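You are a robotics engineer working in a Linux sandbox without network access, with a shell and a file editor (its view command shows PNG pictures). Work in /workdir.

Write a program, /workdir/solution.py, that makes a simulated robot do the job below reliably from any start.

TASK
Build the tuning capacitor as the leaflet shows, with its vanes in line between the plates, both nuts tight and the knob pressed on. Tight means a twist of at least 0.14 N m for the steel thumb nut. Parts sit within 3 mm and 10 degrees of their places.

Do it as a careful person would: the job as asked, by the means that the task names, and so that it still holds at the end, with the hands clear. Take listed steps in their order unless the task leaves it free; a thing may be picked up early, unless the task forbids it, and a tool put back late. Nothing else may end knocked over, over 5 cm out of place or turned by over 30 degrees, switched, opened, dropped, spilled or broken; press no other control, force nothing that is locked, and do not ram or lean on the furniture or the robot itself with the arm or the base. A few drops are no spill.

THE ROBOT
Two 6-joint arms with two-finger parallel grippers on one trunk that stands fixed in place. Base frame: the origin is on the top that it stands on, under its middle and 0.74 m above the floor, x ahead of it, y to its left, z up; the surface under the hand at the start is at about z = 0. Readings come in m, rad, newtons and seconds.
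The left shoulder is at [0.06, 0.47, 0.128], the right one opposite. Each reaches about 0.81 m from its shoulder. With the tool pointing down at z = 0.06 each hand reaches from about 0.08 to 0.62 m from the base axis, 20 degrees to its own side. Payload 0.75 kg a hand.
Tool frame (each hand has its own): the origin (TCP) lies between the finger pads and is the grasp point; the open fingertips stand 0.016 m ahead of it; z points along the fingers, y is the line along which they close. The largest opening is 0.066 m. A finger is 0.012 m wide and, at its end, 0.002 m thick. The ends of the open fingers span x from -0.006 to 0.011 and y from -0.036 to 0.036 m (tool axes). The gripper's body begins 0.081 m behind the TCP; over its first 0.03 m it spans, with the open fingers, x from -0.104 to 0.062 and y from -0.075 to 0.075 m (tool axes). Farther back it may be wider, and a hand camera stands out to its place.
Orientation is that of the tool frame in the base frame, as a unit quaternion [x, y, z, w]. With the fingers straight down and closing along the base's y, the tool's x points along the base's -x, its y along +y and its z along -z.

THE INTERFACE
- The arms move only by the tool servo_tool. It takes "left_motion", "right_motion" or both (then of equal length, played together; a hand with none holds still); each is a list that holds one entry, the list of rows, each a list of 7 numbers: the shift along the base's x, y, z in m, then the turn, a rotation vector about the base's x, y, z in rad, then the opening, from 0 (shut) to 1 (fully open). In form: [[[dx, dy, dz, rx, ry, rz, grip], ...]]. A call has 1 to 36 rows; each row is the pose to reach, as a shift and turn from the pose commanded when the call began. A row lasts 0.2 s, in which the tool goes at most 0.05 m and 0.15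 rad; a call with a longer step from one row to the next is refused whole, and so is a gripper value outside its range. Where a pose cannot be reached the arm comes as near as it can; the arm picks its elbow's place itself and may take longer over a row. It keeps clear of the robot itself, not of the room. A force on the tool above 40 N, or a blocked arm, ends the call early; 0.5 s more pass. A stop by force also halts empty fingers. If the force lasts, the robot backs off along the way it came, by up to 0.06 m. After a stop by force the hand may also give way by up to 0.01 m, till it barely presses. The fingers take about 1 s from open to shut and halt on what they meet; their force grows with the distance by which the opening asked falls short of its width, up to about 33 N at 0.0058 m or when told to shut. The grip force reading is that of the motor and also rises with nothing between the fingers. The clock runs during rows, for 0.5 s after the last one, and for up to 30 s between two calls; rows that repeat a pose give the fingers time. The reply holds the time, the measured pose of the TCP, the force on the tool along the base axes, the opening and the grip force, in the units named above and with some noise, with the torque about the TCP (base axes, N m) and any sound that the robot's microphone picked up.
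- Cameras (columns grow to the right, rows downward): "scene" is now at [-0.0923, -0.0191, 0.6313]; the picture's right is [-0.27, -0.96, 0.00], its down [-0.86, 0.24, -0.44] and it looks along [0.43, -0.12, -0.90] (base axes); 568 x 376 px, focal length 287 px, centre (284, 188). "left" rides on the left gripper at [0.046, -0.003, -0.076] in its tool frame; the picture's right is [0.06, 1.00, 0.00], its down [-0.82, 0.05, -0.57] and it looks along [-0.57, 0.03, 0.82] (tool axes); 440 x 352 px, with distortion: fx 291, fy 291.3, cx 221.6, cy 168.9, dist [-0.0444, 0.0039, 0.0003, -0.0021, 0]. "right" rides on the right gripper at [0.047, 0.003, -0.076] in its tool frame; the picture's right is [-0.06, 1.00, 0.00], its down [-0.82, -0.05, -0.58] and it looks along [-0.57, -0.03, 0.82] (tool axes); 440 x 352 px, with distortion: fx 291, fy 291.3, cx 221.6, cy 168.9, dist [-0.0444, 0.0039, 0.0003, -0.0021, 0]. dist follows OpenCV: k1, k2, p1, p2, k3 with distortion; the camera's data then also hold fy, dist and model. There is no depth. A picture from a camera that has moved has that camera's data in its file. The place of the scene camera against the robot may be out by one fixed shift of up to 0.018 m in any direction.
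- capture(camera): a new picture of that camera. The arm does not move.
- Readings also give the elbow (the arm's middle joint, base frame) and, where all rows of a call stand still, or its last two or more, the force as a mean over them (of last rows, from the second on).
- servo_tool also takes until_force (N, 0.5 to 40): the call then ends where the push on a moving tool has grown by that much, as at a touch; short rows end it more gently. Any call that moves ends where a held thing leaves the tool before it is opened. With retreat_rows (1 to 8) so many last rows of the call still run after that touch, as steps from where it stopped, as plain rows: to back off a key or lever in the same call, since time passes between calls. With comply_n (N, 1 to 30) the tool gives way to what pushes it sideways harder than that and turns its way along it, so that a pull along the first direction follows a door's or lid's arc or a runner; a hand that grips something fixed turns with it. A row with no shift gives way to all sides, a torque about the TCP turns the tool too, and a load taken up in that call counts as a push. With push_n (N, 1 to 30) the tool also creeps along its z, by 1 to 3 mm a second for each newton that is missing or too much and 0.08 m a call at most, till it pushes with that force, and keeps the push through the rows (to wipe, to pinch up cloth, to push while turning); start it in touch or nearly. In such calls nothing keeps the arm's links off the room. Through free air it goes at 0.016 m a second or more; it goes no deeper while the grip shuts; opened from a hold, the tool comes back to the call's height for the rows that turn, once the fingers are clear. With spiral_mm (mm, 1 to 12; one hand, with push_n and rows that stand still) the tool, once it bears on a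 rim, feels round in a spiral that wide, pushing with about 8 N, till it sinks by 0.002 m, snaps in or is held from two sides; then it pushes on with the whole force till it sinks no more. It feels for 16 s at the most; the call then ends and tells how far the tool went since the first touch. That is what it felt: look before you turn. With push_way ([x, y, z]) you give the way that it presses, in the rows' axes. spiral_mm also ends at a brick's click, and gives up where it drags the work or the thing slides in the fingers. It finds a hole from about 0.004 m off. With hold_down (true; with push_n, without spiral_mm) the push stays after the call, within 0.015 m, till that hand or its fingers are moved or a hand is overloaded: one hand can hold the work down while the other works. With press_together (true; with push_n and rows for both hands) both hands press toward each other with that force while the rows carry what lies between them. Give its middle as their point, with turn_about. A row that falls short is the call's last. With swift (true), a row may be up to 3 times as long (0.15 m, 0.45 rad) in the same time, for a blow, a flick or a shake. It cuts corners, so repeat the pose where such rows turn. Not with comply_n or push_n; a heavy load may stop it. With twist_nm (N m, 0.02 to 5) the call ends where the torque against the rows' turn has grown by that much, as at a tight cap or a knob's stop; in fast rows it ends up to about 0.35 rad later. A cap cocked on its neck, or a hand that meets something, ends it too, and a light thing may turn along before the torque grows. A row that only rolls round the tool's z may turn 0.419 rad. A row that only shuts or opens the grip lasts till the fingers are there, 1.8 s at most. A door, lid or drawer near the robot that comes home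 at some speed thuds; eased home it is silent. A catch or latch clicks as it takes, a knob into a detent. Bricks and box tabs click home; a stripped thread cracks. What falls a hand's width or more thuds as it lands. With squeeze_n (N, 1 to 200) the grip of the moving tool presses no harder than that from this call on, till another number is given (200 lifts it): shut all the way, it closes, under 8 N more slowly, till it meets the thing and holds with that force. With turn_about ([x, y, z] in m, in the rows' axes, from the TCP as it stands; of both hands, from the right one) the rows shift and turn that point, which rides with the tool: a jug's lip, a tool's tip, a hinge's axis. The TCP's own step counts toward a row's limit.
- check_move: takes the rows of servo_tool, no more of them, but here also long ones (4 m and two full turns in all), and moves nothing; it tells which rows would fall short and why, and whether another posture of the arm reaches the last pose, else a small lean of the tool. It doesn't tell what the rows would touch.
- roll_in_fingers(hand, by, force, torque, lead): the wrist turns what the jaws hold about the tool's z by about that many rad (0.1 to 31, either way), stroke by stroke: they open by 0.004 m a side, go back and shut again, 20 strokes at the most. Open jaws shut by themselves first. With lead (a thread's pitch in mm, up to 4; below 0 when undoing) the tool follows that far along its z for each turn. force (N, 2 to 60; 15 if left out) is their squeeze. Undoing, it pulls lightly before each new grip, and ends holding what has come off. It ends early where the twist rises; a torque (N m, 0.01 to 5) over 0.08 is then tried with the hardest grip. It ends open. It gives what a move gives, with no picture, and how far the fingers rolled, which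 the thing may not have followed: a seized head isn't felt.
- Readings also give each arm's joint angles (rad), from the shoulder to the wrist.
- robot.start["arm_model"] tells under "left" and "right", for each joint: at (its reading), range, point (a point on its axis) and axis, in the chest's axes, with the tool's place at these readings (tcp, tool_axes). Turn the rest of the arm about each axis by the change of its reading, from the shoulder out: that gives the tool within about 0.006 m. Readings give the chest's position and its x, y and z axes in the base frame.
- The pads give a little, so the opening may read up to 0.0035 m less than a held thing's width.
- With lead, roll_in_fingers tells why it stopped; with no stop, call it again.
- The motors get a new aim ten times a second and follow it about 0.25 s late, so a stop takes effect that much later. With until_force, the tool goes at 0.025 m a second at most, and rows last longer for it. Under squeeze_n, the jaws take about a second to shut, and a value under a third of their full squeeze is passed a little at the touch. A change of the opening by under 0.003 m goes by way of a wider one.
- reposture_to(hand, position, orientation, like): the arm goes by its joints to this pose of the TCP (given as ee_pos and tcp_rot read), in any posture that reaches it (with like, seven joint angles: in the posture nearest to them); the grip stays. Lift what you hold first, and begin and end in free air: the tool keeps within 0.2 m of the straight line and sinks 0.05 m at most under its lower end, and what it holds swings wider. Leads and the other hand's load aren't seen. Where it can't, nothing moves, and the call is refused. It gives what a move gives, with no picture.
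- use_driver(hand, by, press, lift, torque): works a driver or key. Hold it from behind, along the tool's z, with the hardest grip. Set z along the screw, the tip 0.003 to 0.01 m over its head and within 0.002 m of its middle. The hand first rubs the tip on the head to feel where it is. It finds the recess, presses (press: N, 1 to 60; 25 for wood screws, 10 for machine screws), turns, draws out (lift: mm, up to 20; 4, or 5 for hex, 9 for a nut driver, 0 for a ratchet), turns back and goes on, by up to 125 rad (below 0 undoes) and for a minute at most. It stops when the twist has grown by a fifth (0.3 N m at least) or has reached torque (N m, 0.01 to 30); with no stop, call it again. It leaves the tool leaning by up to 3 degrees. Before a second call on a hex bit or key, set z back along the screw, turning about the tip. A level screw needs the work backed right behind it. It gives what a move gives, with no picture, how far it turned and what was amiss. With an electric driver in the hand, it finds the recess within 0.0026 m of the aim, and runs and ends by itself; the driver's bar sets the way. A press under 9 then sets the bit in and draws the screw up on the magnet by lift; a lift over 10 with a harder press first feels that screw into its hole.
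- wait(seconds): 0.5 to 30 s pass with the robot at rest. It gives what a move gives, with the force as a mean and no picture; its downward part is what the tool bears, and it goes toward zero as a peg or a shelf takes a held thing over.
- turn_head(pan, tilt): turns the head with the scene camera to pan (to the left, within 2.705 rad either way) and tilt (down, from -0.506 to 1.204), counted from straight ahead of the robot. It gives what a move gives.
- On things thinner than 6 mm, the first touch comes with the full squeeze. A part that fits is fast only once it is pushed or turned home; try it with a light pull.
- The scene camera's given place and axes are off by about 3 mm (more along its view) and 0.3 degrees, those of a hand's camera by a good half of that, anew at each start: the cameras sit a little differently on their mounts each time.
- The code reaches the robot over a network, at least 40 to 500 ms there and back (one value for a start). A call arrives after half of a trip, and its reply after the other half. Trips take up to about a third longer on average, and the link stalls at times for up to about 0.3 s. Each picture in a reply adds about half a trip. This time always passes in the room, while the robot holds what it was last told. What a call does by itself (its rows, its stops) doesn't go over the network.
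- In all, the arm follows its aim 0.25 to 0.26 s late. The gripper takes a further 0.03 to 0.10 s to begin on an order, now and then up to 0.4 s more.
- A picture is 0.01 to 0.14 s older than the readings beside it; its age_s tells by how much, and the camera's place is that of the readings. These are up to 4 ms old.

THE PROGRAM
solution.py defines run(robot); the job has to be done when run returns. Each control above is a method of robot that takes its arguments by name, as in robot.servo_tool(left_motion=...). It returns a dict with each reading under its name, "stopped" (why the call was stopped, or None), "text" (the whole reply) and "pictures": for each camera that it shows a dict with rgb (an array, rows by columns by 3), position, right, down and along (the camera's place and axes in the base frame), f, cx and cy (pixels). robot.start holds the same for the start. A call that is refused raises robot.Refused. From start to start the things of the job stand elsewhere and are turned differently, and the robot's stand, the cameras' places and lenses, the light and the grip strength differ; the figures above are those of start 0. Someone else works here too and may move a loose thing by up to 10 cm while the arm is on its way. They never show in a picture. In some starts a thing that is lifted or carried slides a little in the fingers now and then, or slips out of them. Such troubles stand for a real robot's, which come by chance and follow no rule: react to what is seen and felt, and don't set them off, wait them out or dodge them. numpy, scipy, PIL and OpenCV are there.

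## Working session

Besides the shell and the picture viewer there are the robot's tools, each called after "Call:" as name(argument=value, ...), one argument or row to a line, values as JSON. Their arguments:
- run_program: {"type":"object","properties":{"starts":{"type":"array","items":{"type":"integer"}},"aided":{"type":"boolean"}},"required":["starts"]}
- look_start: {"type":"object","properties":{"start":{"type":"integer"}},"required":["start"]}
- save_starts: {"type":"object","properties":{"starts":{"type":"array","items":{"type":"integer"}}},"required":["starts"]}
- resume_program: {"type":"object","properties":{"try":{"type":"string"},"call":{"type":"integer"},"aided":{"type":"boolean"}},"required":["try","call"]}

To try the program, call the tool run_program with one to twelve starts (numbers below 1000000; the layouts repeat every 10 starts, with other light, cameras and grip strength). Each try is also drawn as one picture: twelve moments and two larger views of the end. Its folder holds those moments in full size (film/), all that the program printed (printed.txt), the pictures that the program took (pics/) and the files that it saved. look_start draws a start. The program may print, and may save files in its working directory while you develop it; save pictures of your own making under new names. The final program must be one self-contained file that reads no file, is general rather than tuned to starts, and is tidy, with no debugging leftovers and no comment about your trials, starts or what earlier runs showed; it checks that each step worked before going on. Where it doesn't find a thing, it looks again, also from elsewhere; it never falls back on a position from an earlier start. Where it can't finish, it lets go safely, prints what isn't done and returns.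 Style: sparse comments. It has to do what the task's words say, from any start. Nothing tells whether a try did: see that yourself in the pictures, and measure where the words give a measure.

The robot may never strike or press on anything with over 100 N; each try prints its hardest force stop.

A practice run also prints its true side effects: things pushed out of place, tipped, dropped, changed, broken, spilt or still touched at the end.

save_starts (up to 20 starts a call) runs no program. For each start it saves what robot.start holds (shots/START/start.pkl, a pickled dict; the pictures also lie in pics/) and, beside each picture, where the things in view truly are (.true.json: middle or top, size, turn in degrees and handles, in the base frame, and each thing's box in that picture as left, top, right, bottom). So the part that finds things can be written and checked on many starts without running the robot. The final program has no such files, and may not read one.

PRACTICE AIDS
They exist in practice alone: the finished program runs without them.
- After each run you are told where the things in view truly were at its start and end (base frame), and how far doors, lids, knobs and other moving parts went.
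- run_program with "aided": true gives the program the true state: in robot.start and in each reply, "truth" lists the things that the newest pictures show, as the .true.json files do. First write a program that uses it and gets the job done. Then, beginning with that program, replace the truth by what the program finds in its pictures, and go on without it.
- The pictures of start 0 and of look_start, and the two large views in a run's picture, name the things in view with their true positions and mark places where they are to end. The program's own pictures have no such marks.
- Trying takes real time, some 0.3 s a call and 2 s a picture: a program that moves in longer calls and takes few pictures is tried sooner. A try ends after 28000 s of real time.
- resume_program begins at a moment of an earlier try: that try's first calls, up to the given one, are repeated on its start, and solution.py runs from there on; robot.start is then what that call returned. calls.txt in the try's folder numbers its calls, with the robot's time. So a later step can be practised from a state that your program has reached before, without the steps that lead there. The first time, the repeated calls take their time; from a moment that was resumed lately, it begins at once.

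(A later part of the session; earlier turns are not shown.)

```bash
cd /workdir; cat src/50_world.py
```

```text
# ---------------------------------------------------------------- calibration

class Calibration:
    """A Kalman filter over both arms' errors and the foot's pose, fed by pictures of the foot."""
    ARM = np.r_[0.015, 0.012, 0.012, 0.04, 0.035, 0.035, 0.015, 0.015, 0.1, [0.8 * MM] * 3, [0.003] * 3]
    LOCAL = spread(0.1, 0.12, 0.04, 0.03)

    def __init__(self, arms, foot):
        self.arms, self.foot = arms, foot
        self.restart()

    def block(self, arm):
        first = 15 * self.arms.index(arm)
        return slice(first, first + 15)

    def restart(self):
        self.P = np.diag(np.r_[self.ARM, self.ARM, np.zeros(6)] ** 2)
        self.P[30:, 30:] = spread(12, 0.3, 0.03, 2)

    def predict(self, view, T):
        """A thing's pose in a hand camera's axes, and how the arm's errors change it."""
        arm = view.arm
        seen = inv(arm.camera(view.q)) @ T
        slope = [log6(inv(seen) @ inv(arm.camera(view.q, arm.errors + d)) @ T) / 1e-5 for d in 1e-5 * np.eye(15)]
        return seen, np.stack(slope, 1)

    def loosened(self, xy, yaw):
        """The covariance with room for the foot to have been pushed."""
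        P = self.P.copy()
        P[30:, 30:] += spread(xy, 0, 0, yaw)
        return P

    def update(self, view, model, rough=False):
        prior, slope = self.predict(view, self.foot)
        J = np.zeros((6, 36))
        J[:, self.block(view.arm)], J[:, 30:] = slope, np.eye(6)
        for P, least_score, least_count in ((self.P, 0.45, 30), (self.loosened(6, 4), 0.62, 70)):
            S = J @ P @ J.T + self.LOCAL
            trials = [np.eye(4)]
            if rough or S[0, 0] + S[1, 1] > (4 * MM) ** 2:
                turns = [spin(angle * DEG) for angle in (0, -4, 4, -8, 8)]
                trials.append(inv(prior) @ search(view, Model(FOOT_BODY, model.blockers), prior, S, 45, turns).T)
            found = search(view, model, prior, S, 6, trials)
            if found.score > least_score and found.count > least_count and found.cost < 60:
                gain = P @ J.T @ np.linalg.inv(S)
                self.correct(view.arm, gain @ log6(inv(prior) @ found.T), P - gain @ (S - found.cov) @ gain.T)
                view.T = view.arm.camera(view.q)
                return True
        return False

    def correct(self, viewer, step, P):
        for arm in self.arms:
            arm.errors = arm.errors + step[self.block(arm)]
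        self.foot, self.P = self.foot @ exp6(step[30:]), P
        self.P[self.block(viewer), self.block(viewer)] += np.diag((0.003 * self.ARM) ** 2)


# ---------------------------------------------------------------- the bench, and getting about over it

class Item:
    """A part with its pose and that pose's covariance."""

    def __init__(self, kind, T, cov=None, score=0.0):
        self.kind, self.T, self.cov, self.score = kind, T, cov, score

    @property
    def place(self):
        return act(self.T, self.kind.middle)[:2]

    def solids(self):
        return self.kind.model.at(self.T)

    def covers(self, point, margin):
        hull = cv2.convexHull(np.float32(act(self.T, self.kind.standing.corners())[:, :2]))
        return cv2.pointPolygonTest(hull, (float(point[0]), float(point[1])), True) > -margin

    def matches(self, other, within):
        return self.kind.upright is other.kind.upright and np.linalg.norm(self.place - other.place) < within


class Bench:
    """Knows where things stand and moves the hands over them."""
    CEILING = 0.152
    GLANCES = [(0, 0, 0), (-0.055, 0, 0), (0, 0, 0.7), (0, 0, -0.7), (-0.02, 0.04, 0), (-0.02, -0.04, 0),
               (0, 0, 1.5), (0, 0, -1.5)]

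    def __init__(self, robot):
        self.robot = robot
        self.arms = [Arm(robot, 'left'), Arm(robot, 'right')]
        self.items, self.built, self.fixtures = [], [], MAST.at(np.eye(4))
        self.board = self.calibration = None
        self.todo = seats()

    @property
    def foot(self):
        return self.calibration.foot

    def stack(self):
        """The solids of the parts that have been put on, in the foot's axes."""
        return [solid for item in self.built for solid in item.solids()]

    def assembly(self):
        return [(s, self.foot @ T) for s, T in FOOT.standing.solids + self.stack()]

    def room(self, without=None):
        loose = [s for item in self.items if item is not without for s in item.solids()]
        return Room(BOARD.model.at(self.board) + self.assembly() + self.fixtures + loose)

    def beyond_board(self, points):
        local = (np.atleast_2d(points)[:, :2] - self.board[:2, 3]) @ self.board[:2, :2]
        return (np.abs(local) - BOARD.model.corners()[:, :2].max(0)).max(1)

    def grounds(self, point, margin=0.0):
        """The heights of what may be under this point."""
        out = self.beyond_board(point)[0]
        return [z for z, possible in ((BOARD.height, out < margin), (0.0, out >= -margin)) if possible]

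    def lifted(self, arm, tool):
        points = hand_shape(66)[0]
        if arm.held:
            points = np.vstack([points, act(arm.held.T, arm.held.kind.model.corners())])
        return shift(z=max(0.0, self.CEILING - act(tool, points)[:, 2].min())) @ tool

    def way(self, arm, goal):
        stops = [self.lifted(arm, arm.tool()), self.lifted(arm, goal), goal]
        return [T for T, before in zip(stops, [arm.tool()] + stops)
                if T is goal or np.abs(gap(before, T)).max() > 3 * MM]

    def go(self, arm, *goals, **options):
        arrived = arm.move(*goals, **options)
        if arm.held and arm.width < arm.held.kind.width - 6 * MM:
            raise Trouble(f'the {arm.held.kind.name} slipped out of the fingers')
        if not arrived:
            raise Trouble(f'the {arm.side} arm did not arrive: {arm.reply["stopped"] or "it fell short"}')

    def park(self, arm):
        side = np.sign(arm.shoulder[1])
        goal = pointing_down(arm.shoulder[0] + 0.17, arm.shoulder[1] - 0.09 * side, 0.25, -0.5 * side)
        if apart(arm.tool(), goal) > 0.03 or arm.tool()[2, 3] < 0.22:
            self.go(arm, *self.way(arm, self.lifted(arm, goal)))

    def make_way(self, arm):
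        self.park(self.arms[1 - self.arms.index(arm)])

    def travel(self, arm, goal, **options):
        """Goes to a pose over the top of everything, with the other arm out of the way."""
        self.make_way(arm)
        self.go(arm, *self.way(arm, goal), **options)

    def possible(self, arm, goal):
        """Whether the arm can travel to a pose; the other arm is parked for the test."""
        try:
            path = arm.route(self.way(arm, goal))
        except Trouble:
            return False
        self.make_way(arm)
        return arm.can(path)

    def glances(self, arm, place, back, yaw=None):
        """Pictures of a place from above everything, each taken from elsewhere."""
        toward = place - arm.shoulder[:2]
        for heading in [yaw] * (yaw is not None) + [np.arctan2(toward[1], toward[0])]:
            for farther, aside, turn_by in self.GLANCES:
                goal = self.lifted(arm, pointing_down(*place, 0, heading + turn_by) @ shift(back + farther, aside))
                if self.room().clearance(goal, FULL_OPEN) > 0.008 and self.possible(arm, goal):
                    self.travel(arm, goal, grip=FULL_OPEN, rest=2 * (arm.width < 0.06))
                    yield arm.look()


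# ---------------------------------------------------------------- finding things

class Finder(Bench):
    """Finds the foot, the board, the leaflet and the loose parts."""
    KINDS = [PLATE, END_PLATE, VANE, KNOB, SHAFT, SLEEVE, NUT]
    TIPPED = [pose(turn([a * DEG, b * DEG, 0])) for a, b in ((0, 0), (0, 11), (0, -11), (0, 22), (0, -22), (7, 0), (-7, 0))]

    def __init__(self, robot):
        super().__init__(robot)
        self.first_view = self.plan_view = None
        self.homes, self.misses = [], []

    def overview(self):
        for arm in self.arms:
            self.park(arm)
        return View(self.robot.capture(camera='scene')['pictures']['scene'])

    def locate(self, view, model, yaws, z, centres, step, least):
        """The pose of a large thing that stands near one of these centres, or None."""
        rows = np.vstack([scan(view, model, yaws, z, centre, 0.25, step) for centre in centres])
        fits = [fit(view, model, inv(view.T) @ shift(x, y, z) @ spin(yaw), spread(6, 6, 0.4, 3))
                for _, x, y, yaw in rows[np.argsort(-rows[:, 0])[:5]]]
        found = max(fits, key=lambda found: found.score * found.count / (found.count + 40))
        T = view.T @ found.T
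        return shift(T[0, 3], T[1, 3], z) @ spin(yaw_of(T)) if found.score > least else None

    def find_foot(self):
        centres = [(x, y) for x in (0.15, 0.4) for y in (-0.25, 0, 0.25)]
        for pan, tilt in ((-0.15, 1.15), (0.35, 1.0), (-0.6, 1.0)):
            self.robot.turn_head(pan=pan, tilt=tilt)
            foot = self.locate(self.overview(), FOOT.standing, FOOT.yaws(5 * MM), BOARD.height, centres, 3 * MM, 0.7)
            if foot is not None:
                return foot
        raise Stuck('the foot is nowhere to be seen')

    def calibrate(self):
        for arm in self.arms:
            self.park(arm)
            for turn_by in (0.0, 0.7, 0.7, -2.1, -0.7):
                if turn_by or arm.width < 0.06:
                    self.go(arm, arm.tool() @ spin(turn_by), grip=FULL_OPEN, rest=4)
                if arm.find_fingers(arm.look()):
                    break
            else:
                raise Stuck(f'the {arm.side} camera does not show the fingers')
        self.calibration = Calibration(self.arms, self.find_foot())
        views = []
        for arm in self.arms:
            toward = self.foot[:2, 3] - arm.shoulder[:2]
            heading, side = np.arctan2(toward[1], toward[0]), np.sign(arm.shoulder[1])
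            for yaw, back, z, lean in ((0.3, 0.09, 0.2, 0), (1.3, 0.07, 0.17, 0), (-1.3, 0.08, 0.17, 0),
                                       (-0.2, 0.15, 0.175, 0.35), (0, 0.045, 0.165, 0)):
                for nearer in np.arange(0, 0.4, 0.02):
                    goal = pointing_down(*(self.foot[:2, 3] - nearer * toward), z, heading + side * yaw)
                    goal = goal @ shift(back) @ pitch(-lean)
                    if arm.joints(goal) is not None and arm.joints(goal)[2] > 0.7:
                        self.travel(arm, goal)
                        views.append(arm.look())
                        self.calibration.update(views[-1], FOOT.standing, rough=True)
                        break
        self.calibration.restart()
        good = [view.arm for view in views if self.calibration.update(view, FOOT.standing)]
        if any(good.count(arm) < 3 for arm in self.arms):
            raise Stuck('the hand cameras do not show the foot well enough')
        return views

    def prepare(self):
        """Calibrates the arms and cameras on the foot, and takes stock."""
        views, view = self.calibrate(), self.overview()
        found = search(view, FOOT.standing, inv(view.T) @ self.foot, spread(12, 10, 0.15, 0.7), 14)
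        view.T = self.foot @ inv(found.T) if found.score > 0.5 else view.T
        self.first_view = view
        self.find_furniture(view)
        for arm in self.arms:
            arm.balance = self.white_balance([view for view in views if view.arm is arm])
        self.survey(view)
        self.homes = [Item(item.kind, item.T) for item in self.items]

    def find_furniture(self, view):
        prior = inv(view.T) @ self.foot @ shift(z=-BOARD.height)
        found = search(view, BOARD.model, prior, spread(40, 0.5, 0.1, 3), 30, [spin(a * DEG) for a in (0, -4, 4, 90)])
        if found.score < 0.5:
            raise Stuck('the board under the foot is not to be seen')
        T = view.T @ found.T
        self.board = shift(T[0, 3], T[1, 3]) @ spin(yaw_of(T))
        behind = [self.board[:2, 3] + (0.27, y) for y in (-0.12, 0.12)]
        leaflet = self.locate(view, LEAFLET.model, np.arange(-20, 21) * DEG, 0.0, behind, 4 * MM, 0.55)
        if leaflet is not None:
            self.fixtures += LEAFLET.model.at(leaflet)

    def white_balance(self, views):
        """Colour gains that make the board grey."""
        grid = np.stack(np.meshgrid(*[np.linspace(-0.95, 0.95, 40)] * 2, [1.0]), -1).reshape(-1, 3)
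        points = act(self.board, grid * BOARD.model.corners().max(0))
        points = points[np.linalg.norm(points[:, :2] - self.foot[:2, 3], axis=1) > 0.11]
        colours = np.vstack([view.sample(uv[None])[0][view.sees(uv)] for view in views for uv in [view.project(points)]])
        shares = np.median(colours / colours.mean(1, keepdims=True).clip(1), 0)
        return np.float32(1 / shares)

    def foot_model(self):
        return FOOT.standing.behind(self.stack())

    def scene(self):
        """A picture of the scene camera; a foot that it shows to have moved is found anew."""
        view, model = self.overview(), self.foot_model()
        view.T = self.first_view.T
        if fit(view, model, inv(view.T) @ self.foot, spread(1, 1, 0.1, 0.5)).score < 0.6:
            foot = self.locate(view, model, FOOT.yaws(5 * MM), BOARD.height, [self.foot[:2, 3]], 3 * MM, 0.65)
            if foot is not None:
                self.calibration.foot, self.calibration.P = foot, self.calibration.loosened(4, 2)
        return view

    def tiles(self, view, kind, centre, radius):
        """Middles and sizes of the squares in which to look for a part."""
        if kind.tint:
            places = blobs(view, kind.tint, 0.018, *((200, 900) if kind is SHAFT else (20, 500)))
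            if kind is SHAFT:
                places = places + 9 * MM * unit((places - view.T[:3, 3]) * [1, 1, 0])
            return [(p[:2], 0.024) for p in places if np.linalg.norm(p[:2] - centre) < radius]
        count = int(2 * radius / 0.15) + 1
        size = 2 * radius / count
        offsets = (np.arange(count) + 0.5) * size - radius
        return [(centre + (x, y), size) for x in offsets for y in offsets]

    def spot(self, view, kind, centre, radius):
        """Parts of one kind that a picture shows within a circle, the likeliest first."""
        far = view.T[2, 3] > 0.45
        found, margin = [], 0.2 if self.homes else 0.13
        for form in [kind] + ([LYING[kind]] if kind in LYING and not far else []):
            if form is FALLEN_SHAFT:
                found += [self.match_shaft([view], centre, radius)] if all(item.score < 0.55 for item in found) else []
                continue
            step = (2.5 if form.flat else 1.5) * MM * (1 if far else 0.65)
            for place, size in self.tiles(view, form, centre, radius):
                rim = np.c_[ring(*place, size / 3, 8), np.full(8, 0.015)]
                if self.beyond_board(rim).min() > margin or not view.sees(view.project(rim)).any():
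                    continue
                if far and kind.tint:
                    found.append(self.guess(view, kind, place))
                    continue
                for ground in self.grounds(place, size / 2):
                    for z in ground + np.array(kind.raised[:1] if far else kind.raised):
                        for merit, x, y, yaw in scan(view, form.standing, form.yaws(1.6 * step), z, place, size, step):
                            if merit > 0.28 and ground in self.grounds(np.array([x, y]), 8 * MM):
                                found += [self.judge(view, form, shift(x, y, z) @ spin(yaw + other))
                                          for other in np.arange(4 if form.period == np.pi else 1) * np.pi / 2]
        kept = []
        for item in sorted(found, key=lambda item: -item.score):
            if item.score > (0.85 if far else 0.5) and self.beyond_board(item.place)[0] < margin:
                if not any(item.matches(other, 0.65 * kind.width + 3 * MM) for other in kept):
                    kept.append(item)
        return kept

    def match_shaft(self, views, centre, radius):
        def ground(places):
            return BOARD.height * (self.beyond_board(places) < 0)

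        T, merit = ShaftShape(views, ground, self.plan_view, self.first_view).find(centre, radius)
        return Item(FALLEN_SHAFT, T, spread(1, 1.5, (0.1, 2), 1), merit + 0.23)

    def guess(self, view, kind, place):
        """A part of which only a patch of colour shows."""
        z = self.grounds(place)[0]
        if kind is not SHAFT:
            place = view.on_level(view.project(np.r_[place, 0.018]), z + kind.height / 2)[0]
        return Item(kind, shift(place[0], place[1], z), spread(4, 1, 0.2, 0.1), 0.9)

    def judge(self, view, kind, T):
        """Fits a part that rests level, or else one that has come down on something."""
        model, prior = kind.standing.behind(self.fixtures, T), inv(view.T) @ T
        cov = spread(3, 1.2, 1.0 if kind is SHAFT else 0.25, 8 if kind.period else 0.1)
        found = fit(view, model, prior, cov, reaches=(2, 1.5, 1.5) if view.T[2, 3] > 0.45 else (3, 2, 1.5, 1.5))
        if kind.flat and self.homes and 0.35 < found.score < 0.85:
            tipped = search(view, model, prior, spread(4, 6, 10, 8), 5, self.TIPPED)
            lowest = act(view.T @ tipped.T, kind.model.corners())[:, 2].min()
            if tipped.score > found.score + 0.12 and tilt_of(view.T @ tipped.T) < 35 * DEG and lowest > -8 * MM:
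                found = tipped
        score = found.score * min(1, found.count / max(1, len(shown_edges(kind.standing, found.T))) / 0.6)
        if kind is VANE:
            uv = view.px(act(found.T, np.c_[ring(0.024, 0, 0.011, 12) * [1, 2], np.zeros(12)]))
            copper = has_tint(view, view.sample(uv[None]), COPPER)[0][view.sees(uv)]
            score = min(1, score * (0.6 + 0.55 * copper.sum() / max(1, len(copper))))
        return Item(kind, view.T @ found.T, found.cov, score)

    def confirm(self, view, item, first):
        """The part as a second picture shows it, which also tells how high it lies; or None."""
        if item.kind is FALLEN_SHAFT:
            found = self.match_shaft([first, view], item.T[:2, 3], 0.03)
            return found if found.score > 0.5 else None
        ray = np.r_[unit(act(inv(item.T), first.T[:3, 3])), 0, 0, 0]
        cov = item.cov + (8 * MM) ** 2 * np.outer(ray, ray) + spread(0.5, 0.5, 0.3, 0.3)
        found = search(view, item.kind.standing.behind(self.assembly(), item.T), inv(view.T) @ item.T, cov, 8)
        T = view.T @ found.T
        if found.score < 0.5 or not -0.011 < T[2, 3] < 0.05:
            return None
        levels = [ground + raised for ground in self.grounds(item.place, 0.012) for raised in item.kind.raised]
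        level = min(levels, key=lambda z: abs(z - T[2, 3]))
        if abs(level - T[2, 3]) > 6.5 * MM or tilt_of(T) > 3 * DEG:
            return Item(item.kind, T, found.cov + spread(0.5, 1, 0.2, 0.1), found.score)
        return self.judge(view, item.kind, shift(*view.on_level(view.project(T[:3, 3]), level)[0]) @ spin(yaw_of(T)))

    def sighted(self, view, kind, centre, radius):
        """Parts of one kind in a picture, but for those that would lie within something else."""
        view.hide_solids(self.assembly() + [(s, T) for s, T in self.fixtures if kind is not SHAFT or s is not HOLDER], 2)
        others = [Item(FOOT, self.foot)] + [item for item in self.items if item.kind.upright is not kind]
        return [item for item in self.spot(view, kind, centre, radius)
                if kind.flat and item.score > 0.8 or not any(other.covers(item.place, 2 * MM) for other in others)]

    def note(self, found):
        self.items = [item for item in self.items if not any(item.matches(new, 0.012) for new in found)] + found

    def survey(self, view=None):
        """Takes stock of the loose parts with the scene camera."""
        view = self.plan_view = view or self.scene()
        view.balance = self.white_balance([view])
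        known, self.items = self.items, []
        for kind in self.KINDS:
            if any(seat.kind is kind for seat in self.todo):
                self.items += self.sighted(view, kind, self.board[:2, 3], 0.45)
        self.items += [item for item in known if not any(item.matches(new, 0.02) for new in self.items)]

    def seek(self, kind, place):
        """Looks round a place with the nearer hand's camera."""
        for arm in sorted(self.arms, key=lambda arm: np.linalg.norm(place - arm.shoulder[:2])):
            for view in self.glances(arm, place, 0.07):
                self.note(self.sighted(view, kind, place, 0.11))
                return

    def comb(self, kind, around):
        """Searches the bench for a part, yielding after each look."""
        yield self.survey()
        grid = [self.board[:2, 3] + (x, y) for x in np.linspace(-0.2, 0.16, 4) for y in np.linspace(-0.33, 0.33, 6)]
        for place in sorted(grid + [around], key=lambda place: np.linalg.norm(place - around)):
            yield self.seek(kind, place)
        raise Stuck(f'no {kind.name} is to be found where it can be taken')

    def resting_places(self, item):
        """Where a part can be set down: rows of its middle's place, the height there and its yaw, if that matters."""
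        others = [other for other in self.items if other is not item] + [Item(FOOT, self.foot)]
        homes = [home for home in self.homes if home.kind is item.kind and item.kind.flat
                 and not any(other.covers(home.place, 0.01) for other in others)]
        for home in sorted(homes, key=lambda home: np.linalg.norm(home.place - item.place)):
            yield home.place, home.T[2, 3], yaw_of(home.T)
        slender = item.kind is FALLEN_SHAFT
        view, reach = self.plan_view, 0.018 + (0 if slender else item.kind.radius)
        edges = np.max(view.edge_maps(), 0)
        patch = np.vstack([ring(0, 0, r, 16) for r in np.linspace(0.003, reach, 8)])

        def busy(place):
            uv = view.project(np.c_[patch + place, np.full(len(patch), BOARD.height)])
            if self.beyond_board(place)[0] > -reach or not view.sees(uv).all():
                return 1.0
            u, v = np.rint(uv).astype(int).T + 80
            return max(np.mean(edges[v, u] > 0.3), *(other.covers(place, reach) for other in others))

        grid = np.stack(np.meshgrid(np.arange(-9, 10), np.arange(-18, 19)), -1) * 0.015 + self.board[:2, 3]
        shares, places = np.float32([[busy(place) for place in row] for row in grid]), []
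        for heading in np.arange(9) * 20 * DEG if slender else [None]:
            end = np.rint([3.4 * np.cos(heading), 3.4 * np.sin(heading)] if slender else [0, 0]).astype(int)
            span = cv2.line(np.zeros((7, 7), np.uint8), (3 - end).tolist(), (3 + end).tolist(), 1)
            worst = cv2.dilate(shares, span, borderValue=1)
            places += [(10 * share + np.linalg.norm(place - item.place), place, heading)
                       for share, place in zip(worst[worst < 1], grid[worst < 1])]
        for _, place, heading in sorted(places, key=lambda row: row[0])[:400:4]:
            yield place, BOARD.height, heading
```

```bash
cd /workdir; cat src/60_skills.py
```

```text
# ---------------------------------------------------------------- taking parts up and setting them down

def lean_of(tool):
    """How far the fingers point toward where the camera looks."""
    return np.arctan2(-tool[2, 0], -tool[2, 2])


def leans(tool):
    return abs(lean_of(tool)) > 12 * DEG


class Handler(Finder):
    """Chooses grips, picks parts up and watches them in the fingers."""
    STEADY = spread(0.3, 0.15, 0.3, 0.6)
    SLIDING = spread((1.5, 0.3), 4, (1, 5), 1)

    def __init__(self, robot):
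        super().__init__(robot)
        self.failed = []

    def opening(self, kind):
        return min(FULL_OPEN, kind.width + (10 if kind.flat else 9) * MM)

    def hand_cost(self, arm, tool, width, room):
        """How awkward a pose of the hand is; None where it cannot be taken."""
        clearance = room.clearance(tool, width)
        if clearance < 0.8 * MM or arm.joints(shift(z=0.025) @ tool) is None:
            return None
        joints = [arm.joints(tool), arm.passing(self.lifted(arm, shift(z=0.02) @ tool))]
        if any(q is None for q in joints):
            return None
        corners = act(tool, hand_shape(round(width / MM))[0])
        inward = np.linalg.norm(corners[:-8, :2] - arm.shoulder[:2], axis=1).min()
        if inward < 0.085:
            return None
        overhang = max(0.0, self.beyond_board(corners[corners[:, 2] < 0.2]).max(initial=0))
        overhang *= 1 + 4 * abs(lean_of(tool))
        stretched = sum(max(0.0, 0.8 - min(q[k] for q in joints)) for k in (2, 4))
        twisted = max(0.0, abs(joints[0][5]) - 2.2)
        cramped = 0.5 * max(0.0, 5 - clearance / MM) + max(0.0, 0.12 - inward) / 0.003
        return cramped + overhang / 0.03 + 5 * stretched + 3 * twisted

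    def put_poses(self, arm, seat, in_tool, room):
        """Ways to hold a part over its seat: rows of cost, the seat's pose and the height of letting go."""
        options = []
        blind = lean_of(inv(in_tool)) > 30 * DEG
        for T in [] if blind or seat.stop and leans(inv(in_tool)) else seat.turns():
            for rise in (1 * MM, 4 * MM, 7 * MM):
                tool = self.foot @ shift(z=rise) @ T @ inv(in_tool)
                key = (arm.side, *(tool[:3] * 400).round().ravel())
                if key not in room.known:
                    room.known[key] = self.hand_cost(arm, tool, seat.kind.width + 6 * MM, room)
                if room.known[key] is not None:
                    askew = abs(wrap(yaw_of(inv(self.foot) @ tool @ DOWN)))
                    options.append((room.known[key] + 0.8 * askew + rise / 0.005, T, max(seat.stop, T[2, 3] + rise)))
        return sorted(options, key=lambda option: option[0])

    def clutter(self, view, item, tool):
        """How much the picture shows of other things where the fingertips would land."""
        half = self.opening(item.kind) / 2
        pad = [(x * MM, side * (half + y * MM), 0.0165) for x in range(-5, 11) for y in range(-2, 6) for side in (1, -1)]
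        uv = view.project(act(tool, pad))
        own = cv2.convexHull(np.float32(view.project(act(item.T, item.kind.standing.corners()))))
        uv = uv[view.sees(uv) & [cv2.pointPolygonTest(own, tuple(p), True) < -2.5 for p in uv.tolist()]]
        u, v = np.rint(uv).astype(int).T + 80
        return 8 * np.max([m[v, u] for m in view.edge_maps()], 0).clip(0.25).sum() / len(pad) - 2 * len(uv) / len(pad)

    def grips(self, item, arms, room, view=None):
        """Rows of cost, arm and grip (in the part's axes) for the ways to take hold of a part."""
        kind, options = item.kind, []
        for grip in kind.grips:
            penalty = 5 * (kind is kind.upright and leans(grip))
            if penalty and any(cost < penalty for cost, _, _ in options):
                continue
            tips = act(item.T @ grip, hand_shape(round(self.opening(kind) / MM))[0])
            tips = tips[tips[:, 2] < tips[:, 2].min() + 0.012]
            depth = max(self.grounds(tip, 4 * MM)[0] - tip[2] for tip in tips)
            grip = shift(z=np.clip(depth + 1.2 * MM, 0, 6.5 * MM)) @ grip
            tool = item.T @ grip
            failures = sum(np.all(np.abs(gap(tool, T)) < [0.006] * 3 + [0.4] * 3) for T in self.failed)
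            for arm in arms if failures < 2 else ():
                cost = self.hand_cost(arm, tool, self.opening(kind), room)
                if cost is not None:
                    cost += 0.3 * abs(arm.joints(tool)[5] - (arm.q[5] if view else 0)) + (arm.side == 'left')
                    if view is not None and not kind.flat:
                        cost += 3 * self.clutter(view, item, tool)
                    options.append((cost + penalty + 4 * failures, arm, grip))
        return options

    def best(self, item, options):
        for _, arm, grip in sorted(options, key=lambda option: option[0])[:16]:
            if self.possible(arm, item.T @ grip):
                return arm, grip
        return None

    def plan(self, item, seat, arms, view=None):
        """The best arm and grip for taking a part straight to its seat, or None."""
        if item.kind not in (seat.kind, FALLEN_SHAFT):
            return None
        room, options = self.room(item), []
        for cost, arm, grip in self.grips(item, arms, room, view):
            puts = self.put_poses(arm, seat, inv(grip) @ item.kind.rest, room)
            if puts:
                options.append((cost + puts[0][0], arm, grip))
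        return self.best(item, options)

    def put_lean(self, item, grip):
        """The lean at which a part taken with this grip is set down, and what it then lacks of standing upright."""
        lean = lean_of(grip)
        if item.kind in (item.kind.upright, FALLEN_SHAFT):
            return lean, 0.0
        put = 0.0 if abs(lean) < 0.1 else -35 * DEG if lean > 0 else 50 * DEG
        return put, np.pi / 2 - abs(lean - put)

    def plan_relay(self, item, arms, view=None):
        """The best arm and grip for setting a part down elsewhere, upright if that can be."""
        if item.kind is SHAFT:
            return None
        return self.best(item, [(cost + 6 * self.put_lean(item, grip)[1], arm, grip)
                                for cost, arm, grip in self.grips(item, arms, self.room(item), view)])

    def clear_height(self, poses, width, room):
        """The least rise at which the hand can pass through these poses."""
        between = [pose(A[:3, :3], A[:3, 3] + t * (B - A)[:3, 3])
                   for A, B in zip(poses, poses[1:]) for t in np.linspace(0, 1, 5)]
        for rise in np.arange(0, 0.12, 0.008):
            if min(room.clearance(shift(z=rise) @ T, width) for T in between) > 7 * MM:
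                return rise
        return None

    def refine(self, view, item, doubt):
        item.cov = item.cov + spread(doubt, 0.8 * doubt, 0.1, 0.1)
        model = item.kind.standing.behind(self.assembly(), item.T)
        found = search(view, model, inv(view.T) @ item.T, item.cov, 6)
        if found.score > 0.42:
            item.T, item.cov = view.T @ found.T, found.cov
        return found.score > 0.42 or item.kind is FALLEN_SHAFT

    def approach(self, arm, item, grip):
        """Looks at a part from two places above; returns it as they show it, with the last picture."""
        self.items.remove(item)
        seen = first = None
        heading = yaw_of(item.T @ grip @ DOWN)
        if item.kind is FALLEN_SHAFT:
            toward = np.arctan2(*(item.place - arm.shoulder[:2])[::-1])
            heading = toward + wrap(heading + np.pi / 2 - toward, np.pi)
        for view in islice(self.glances(arm, item.place, 0.06 + item.kind.radius / 3, heading), 3):
            found = seen and self.confirm(view, seen, first)
            if found:
                self.note([found])
                return found, view
            seen = min(self.sighted(view, item.kind.upright, item.T[:2, 3], 0.035), default=None,
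                       key=lambda seen: np.linalg.norm(seen.place - item.place) / 0.05 - seen.score)
            first = view
        self.misses.append(item)
        return None, None

    def hover_over(self, arm, item, grip):
        """Measures a part from two places near by and ends above it; returns whether it is still there."""
        kind, room = item.kind, self.room(item)
        above = shift(z=kind.height + 0.012 - act(grip, hand_shape(66)[0])[:, 2].min()) @ grip
        for back in (0.015, 0.0) if kind.flat else (-0.022, 0.022, 0.0):
            near = above @ shift(back)
            rise = self.clear_height([item.T @ near, item.T @ above], FULL_OPEN, room)
            if rise is not None and self.possible(arm, shift(z=rise) @ item.T @ near):
                self.travel(arm, shift(z=rise) @ item.T @ near, grip=FULL_OPEN)
                if not self.refine(arm.look(), item, 0.25 + 2 * abs(lean_of(grip))):
                    return False
                self.go(arm, shift(z=rise) @ item.T @ above)
                return self.refine(arm.look(), item, 0.25)
        self.travel(arm, self.lifted(arm, item.T @ above), grip=self.opening(kind))
        return True

    def grasp(self, arm, item, grip):
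        """Closes the fingers on a part and lifts it."""
        if not self.hover_over(arm, item, grip):
            return False
        kind, tips, tool = item.kind, [TIPS[:3, 3]], item.T @ grip
        overlap = kind.height - act(grip, hand_shape(66)[0])[:, 2].min()
        over = shift(z=0.03 if kind is SHAFT else overlap + 0.004) @ tool
        if arm.tool()[2, 3] - over[2, 3] > 0.012:
            self.go(arm, arm.tool(), grip=self.opening(kind), rest=2)
        self.go(arm, over, grip=self.opening(kind), rest=2)
        arm.settle(over, tips, 1.0 * MM)
        for _ in range(2):
            self.go(arm, tool, speed=0.05, contact=overlap < 2.5 * MM)
            short = arm.tool()[2, 3] - tool[2, 3] > 4.5 * MM
            if not short or arm.push > 9:
                break
        if short:
            return False
        if overlap < 2.5 * MM:
            self.go(arm, shift(z=-3.5 * MM) @ tool, speed=0.03, contact=True)
        else:
            arm.settle(tool, tips, 1.2 * MM, 3)
        if not self.close_on(arm, item, grip):
            return False
        self.items.remove(item)
        if kind is SHAFT:
            self.fixtures.append((HOLDER, item.T))
            self.go(arm, shift(z=0.035) @ arm.tool(), speed=0.08)
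        self.go(arm, self.lifted(arm, arm.tool()))
        return True

    def close_on(self, arm, item, grip):
        arm.jaws(0, squeeze_n=200)
        if abs(arm.width + 1.5 * MM - item.kind.width) > 3.5 * MM:
            return False
        arm.held = Item(item.kind, inv(arm.tool()) @ item.T)
        arm.held.T[1, 3] = inv(grip)[1, 3]
        arm.held.origin = item.T
        self.regard(arm, spread(0.8, 0.25, 0.5, 2 if item.kind.period else 0.1))
        return True

    def regard(self, arm, cov=STEADY):
        """Looks how the part lies in the fingers; returns the picture with that part masked."""
        view, held = arm.look(), arm.held
        prior = arm.hand @ held.T
        rods = [(s, T) for s, T in self.assembly() if s in RODS or s in dict(SHAFT.model.solids)]
        model = held.kind.model.behind(rods, view.T @ prior)
        found = search(view, model, prior, cov, 2)
        pads = inv(held.T) @ TIPS @ shift(z=-4 * MM)
        sliding = adjoint(pads) @ self.SLIDING @ adjoint(pads).T + self.STEADY
        angles = (0, -2.5, 2.5, -5, 5, -8, 8, -12, 12) if held.kind.flat or held.kind is SHAFT else (0,)
        slid = search(view, model, prior, sliding, 30, [pads @ pitch(a * DEG) @ inv(pads) for a in angles], 4)
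        points = shown_edges(model, prior)[:, :3]
        moved = np.linalg.norm(view.px(act(slid.T, points)) - view.px(act(prior, points)), axis=1)
        if moved.max(initial=0) > 3 and slid.score > 0.45 and slid.merit > found.merit + 0.06:
            found = slid
        held.T, held.score = inv(arm.hand) @ found.T, found.score
        view.hide_solids(held.kind.model.at(view.T @ found.T), 3)
        held.view = view
        return view

    def let_go(self, arm, width):
        arm.jaws(width)
        arm.held = None
        self.go(arm, self.lifted(arm, arm.tool()))

    def set_down(self, arm, tool):
        held = arm.held
        self.travel(arm, shift(z=0.025) @ tool)
        self.go(arm, shift(z=0.006) @ tool, speed=0.08)
        arm.settle(shift(z=0.006) @ tool, [TIPS[:3, 3]], 1.5 * MM, 3)
        self.go(arm, tool, speed=0.03, contact=True)
        self.let_go(arm, self.opening(held.kind))

    def relay(self, arm, item, grip, seat):
        """Sets the held part down where it can be taken for its seat."""
        room, lean, held = self.room(), self.put_lean(item, grip)[0], arm.held
        hand = hand_shape(round(self.opening(held.kind) / MM))[0]
        kind = FALLEN_SHAFT if seat.kind is SHAFT else seat.kind
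        for place, level, heading in self.resting_places(item):
            options = []
            for yaw in np.arange(24) * 15 * DEG:
                tool = pointing_down(0, 0, 0, yaw, lean)
                if heading is not None:
                    tool = spin(wrap(heading - yaw_of(tool @ held.T), np.pi)) @ tool
                lowest = act(tool @ held.T, held.kind.model.corners())[:, 2].min() - level
                lowest = min(lowest, act(tool, hand)[:, 2].min() - MM - self.grounds(place)[0])
                tool = shift(*(place - act(tool @ held.T, held.kind.middle)[:2]), -lowest) @ tool
                cost = self.hand_cost(arm, tool, self.opening(held.kind), room)
                if cost is not None and not any(np.abs(tool - other).max() < 0.05 for _, other in options):
                    options.append((cost + 0.3 * np.abs(arm.joints(tool) - arm.q).sum(), tool))
            for _, tool in sorted(options, key=lambda option: option[0])[:6 if kind.period else 1]:
                T = shift(*place, level) @ spin(yaw_of(tool @ held.T)) @ shift(*-kind.middle[:2])
                moved = Item(kind, T, spread(4, 1, 0.2, 0.1), 1.0)
                if self.plan(moved, seat, self.arms) and self.possible(arm, tool):
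                    self.set_down(arm, tool)
                    self.items.append(moved)
                    return
        raise Trouble(f'there is no room to set the {seat.kind.name} down')

    def choose(self, seat):
        """A part for this seat, with the arm and the grip that suit it; one that may lie on others goes first."""
        def missed(item):
            return sum(item.matches(miss, 0.012) for miss in self.misses)

        def doubt(item):
            off_board = np.clip(self.beyond_board(item.place)[0] / 0.01, 0, 1) + (self.beyond_board(item.place)[0] > 0.13)
            return 3 * missed(item) + off_board - round(item.score, 1) - np.sign(seat.T[1, 3]) * item.place[1]

        items = sorted((item for item in self.items if item.kind.upright is seat.kind and missed(item) < 2), key=doubt)
        strays = [item for item in items if item.kind.flat and not any(item.matches(home, 0.015) for home in self.homes)]
        for group in (strays, items):
            for planner in (lambda item: self.plan(item, seat, self.arms), lambda item: self.plan_relay(item, self.arms)):
                for item in group:
                    choice = planner(item)
                    if choice:
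                        return (item, *choice)
        return None

    def pick(self, seat, last):
        """Takes up a part for this seat, searching round its last place if need be; returns the arm that holds it."""
        looks = None
        for _ in range(12):
            while (chosen := self.choose(seat)) is None:
                looks = looks or self.comb(seat.kind, last)
                next(looks)
            item, arm, grip = chosen
            last = item.place
            item, view = self.approach(arm, item, grip)
            if item is not None:
                direct = self.plan(item, seat, [arm], view) or self.plan(item, seat, self.arms)
                choice = direct or self.plan_relay(item, [arm], view) or self.plan_relay(item, self.arms)
                if choice is None:
                    self.misses.append(item)
                    continue
                arm, grip = choice
                self.failed.append(item.T @ grip)
                if not self.grasp(arm, item, grip):
                    self.items.remove(item)
                    self.let_go(arm, max(arm.width, self.opening(seat.kind)))
                elif direct:
                    self.failed.pop()
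                    held = arm.held
                    held.kind, held.T, held.origin = seat.kind, held.T @ held.kind.rest, item.T @ held.kind.rest
                    return arm
                else:
                    self.failed.pop()
                    self.relay(arm, item, grip, seat)
            self.survey()
        raise Stuck(f'no {seat.kind.name} could be picked up')
```

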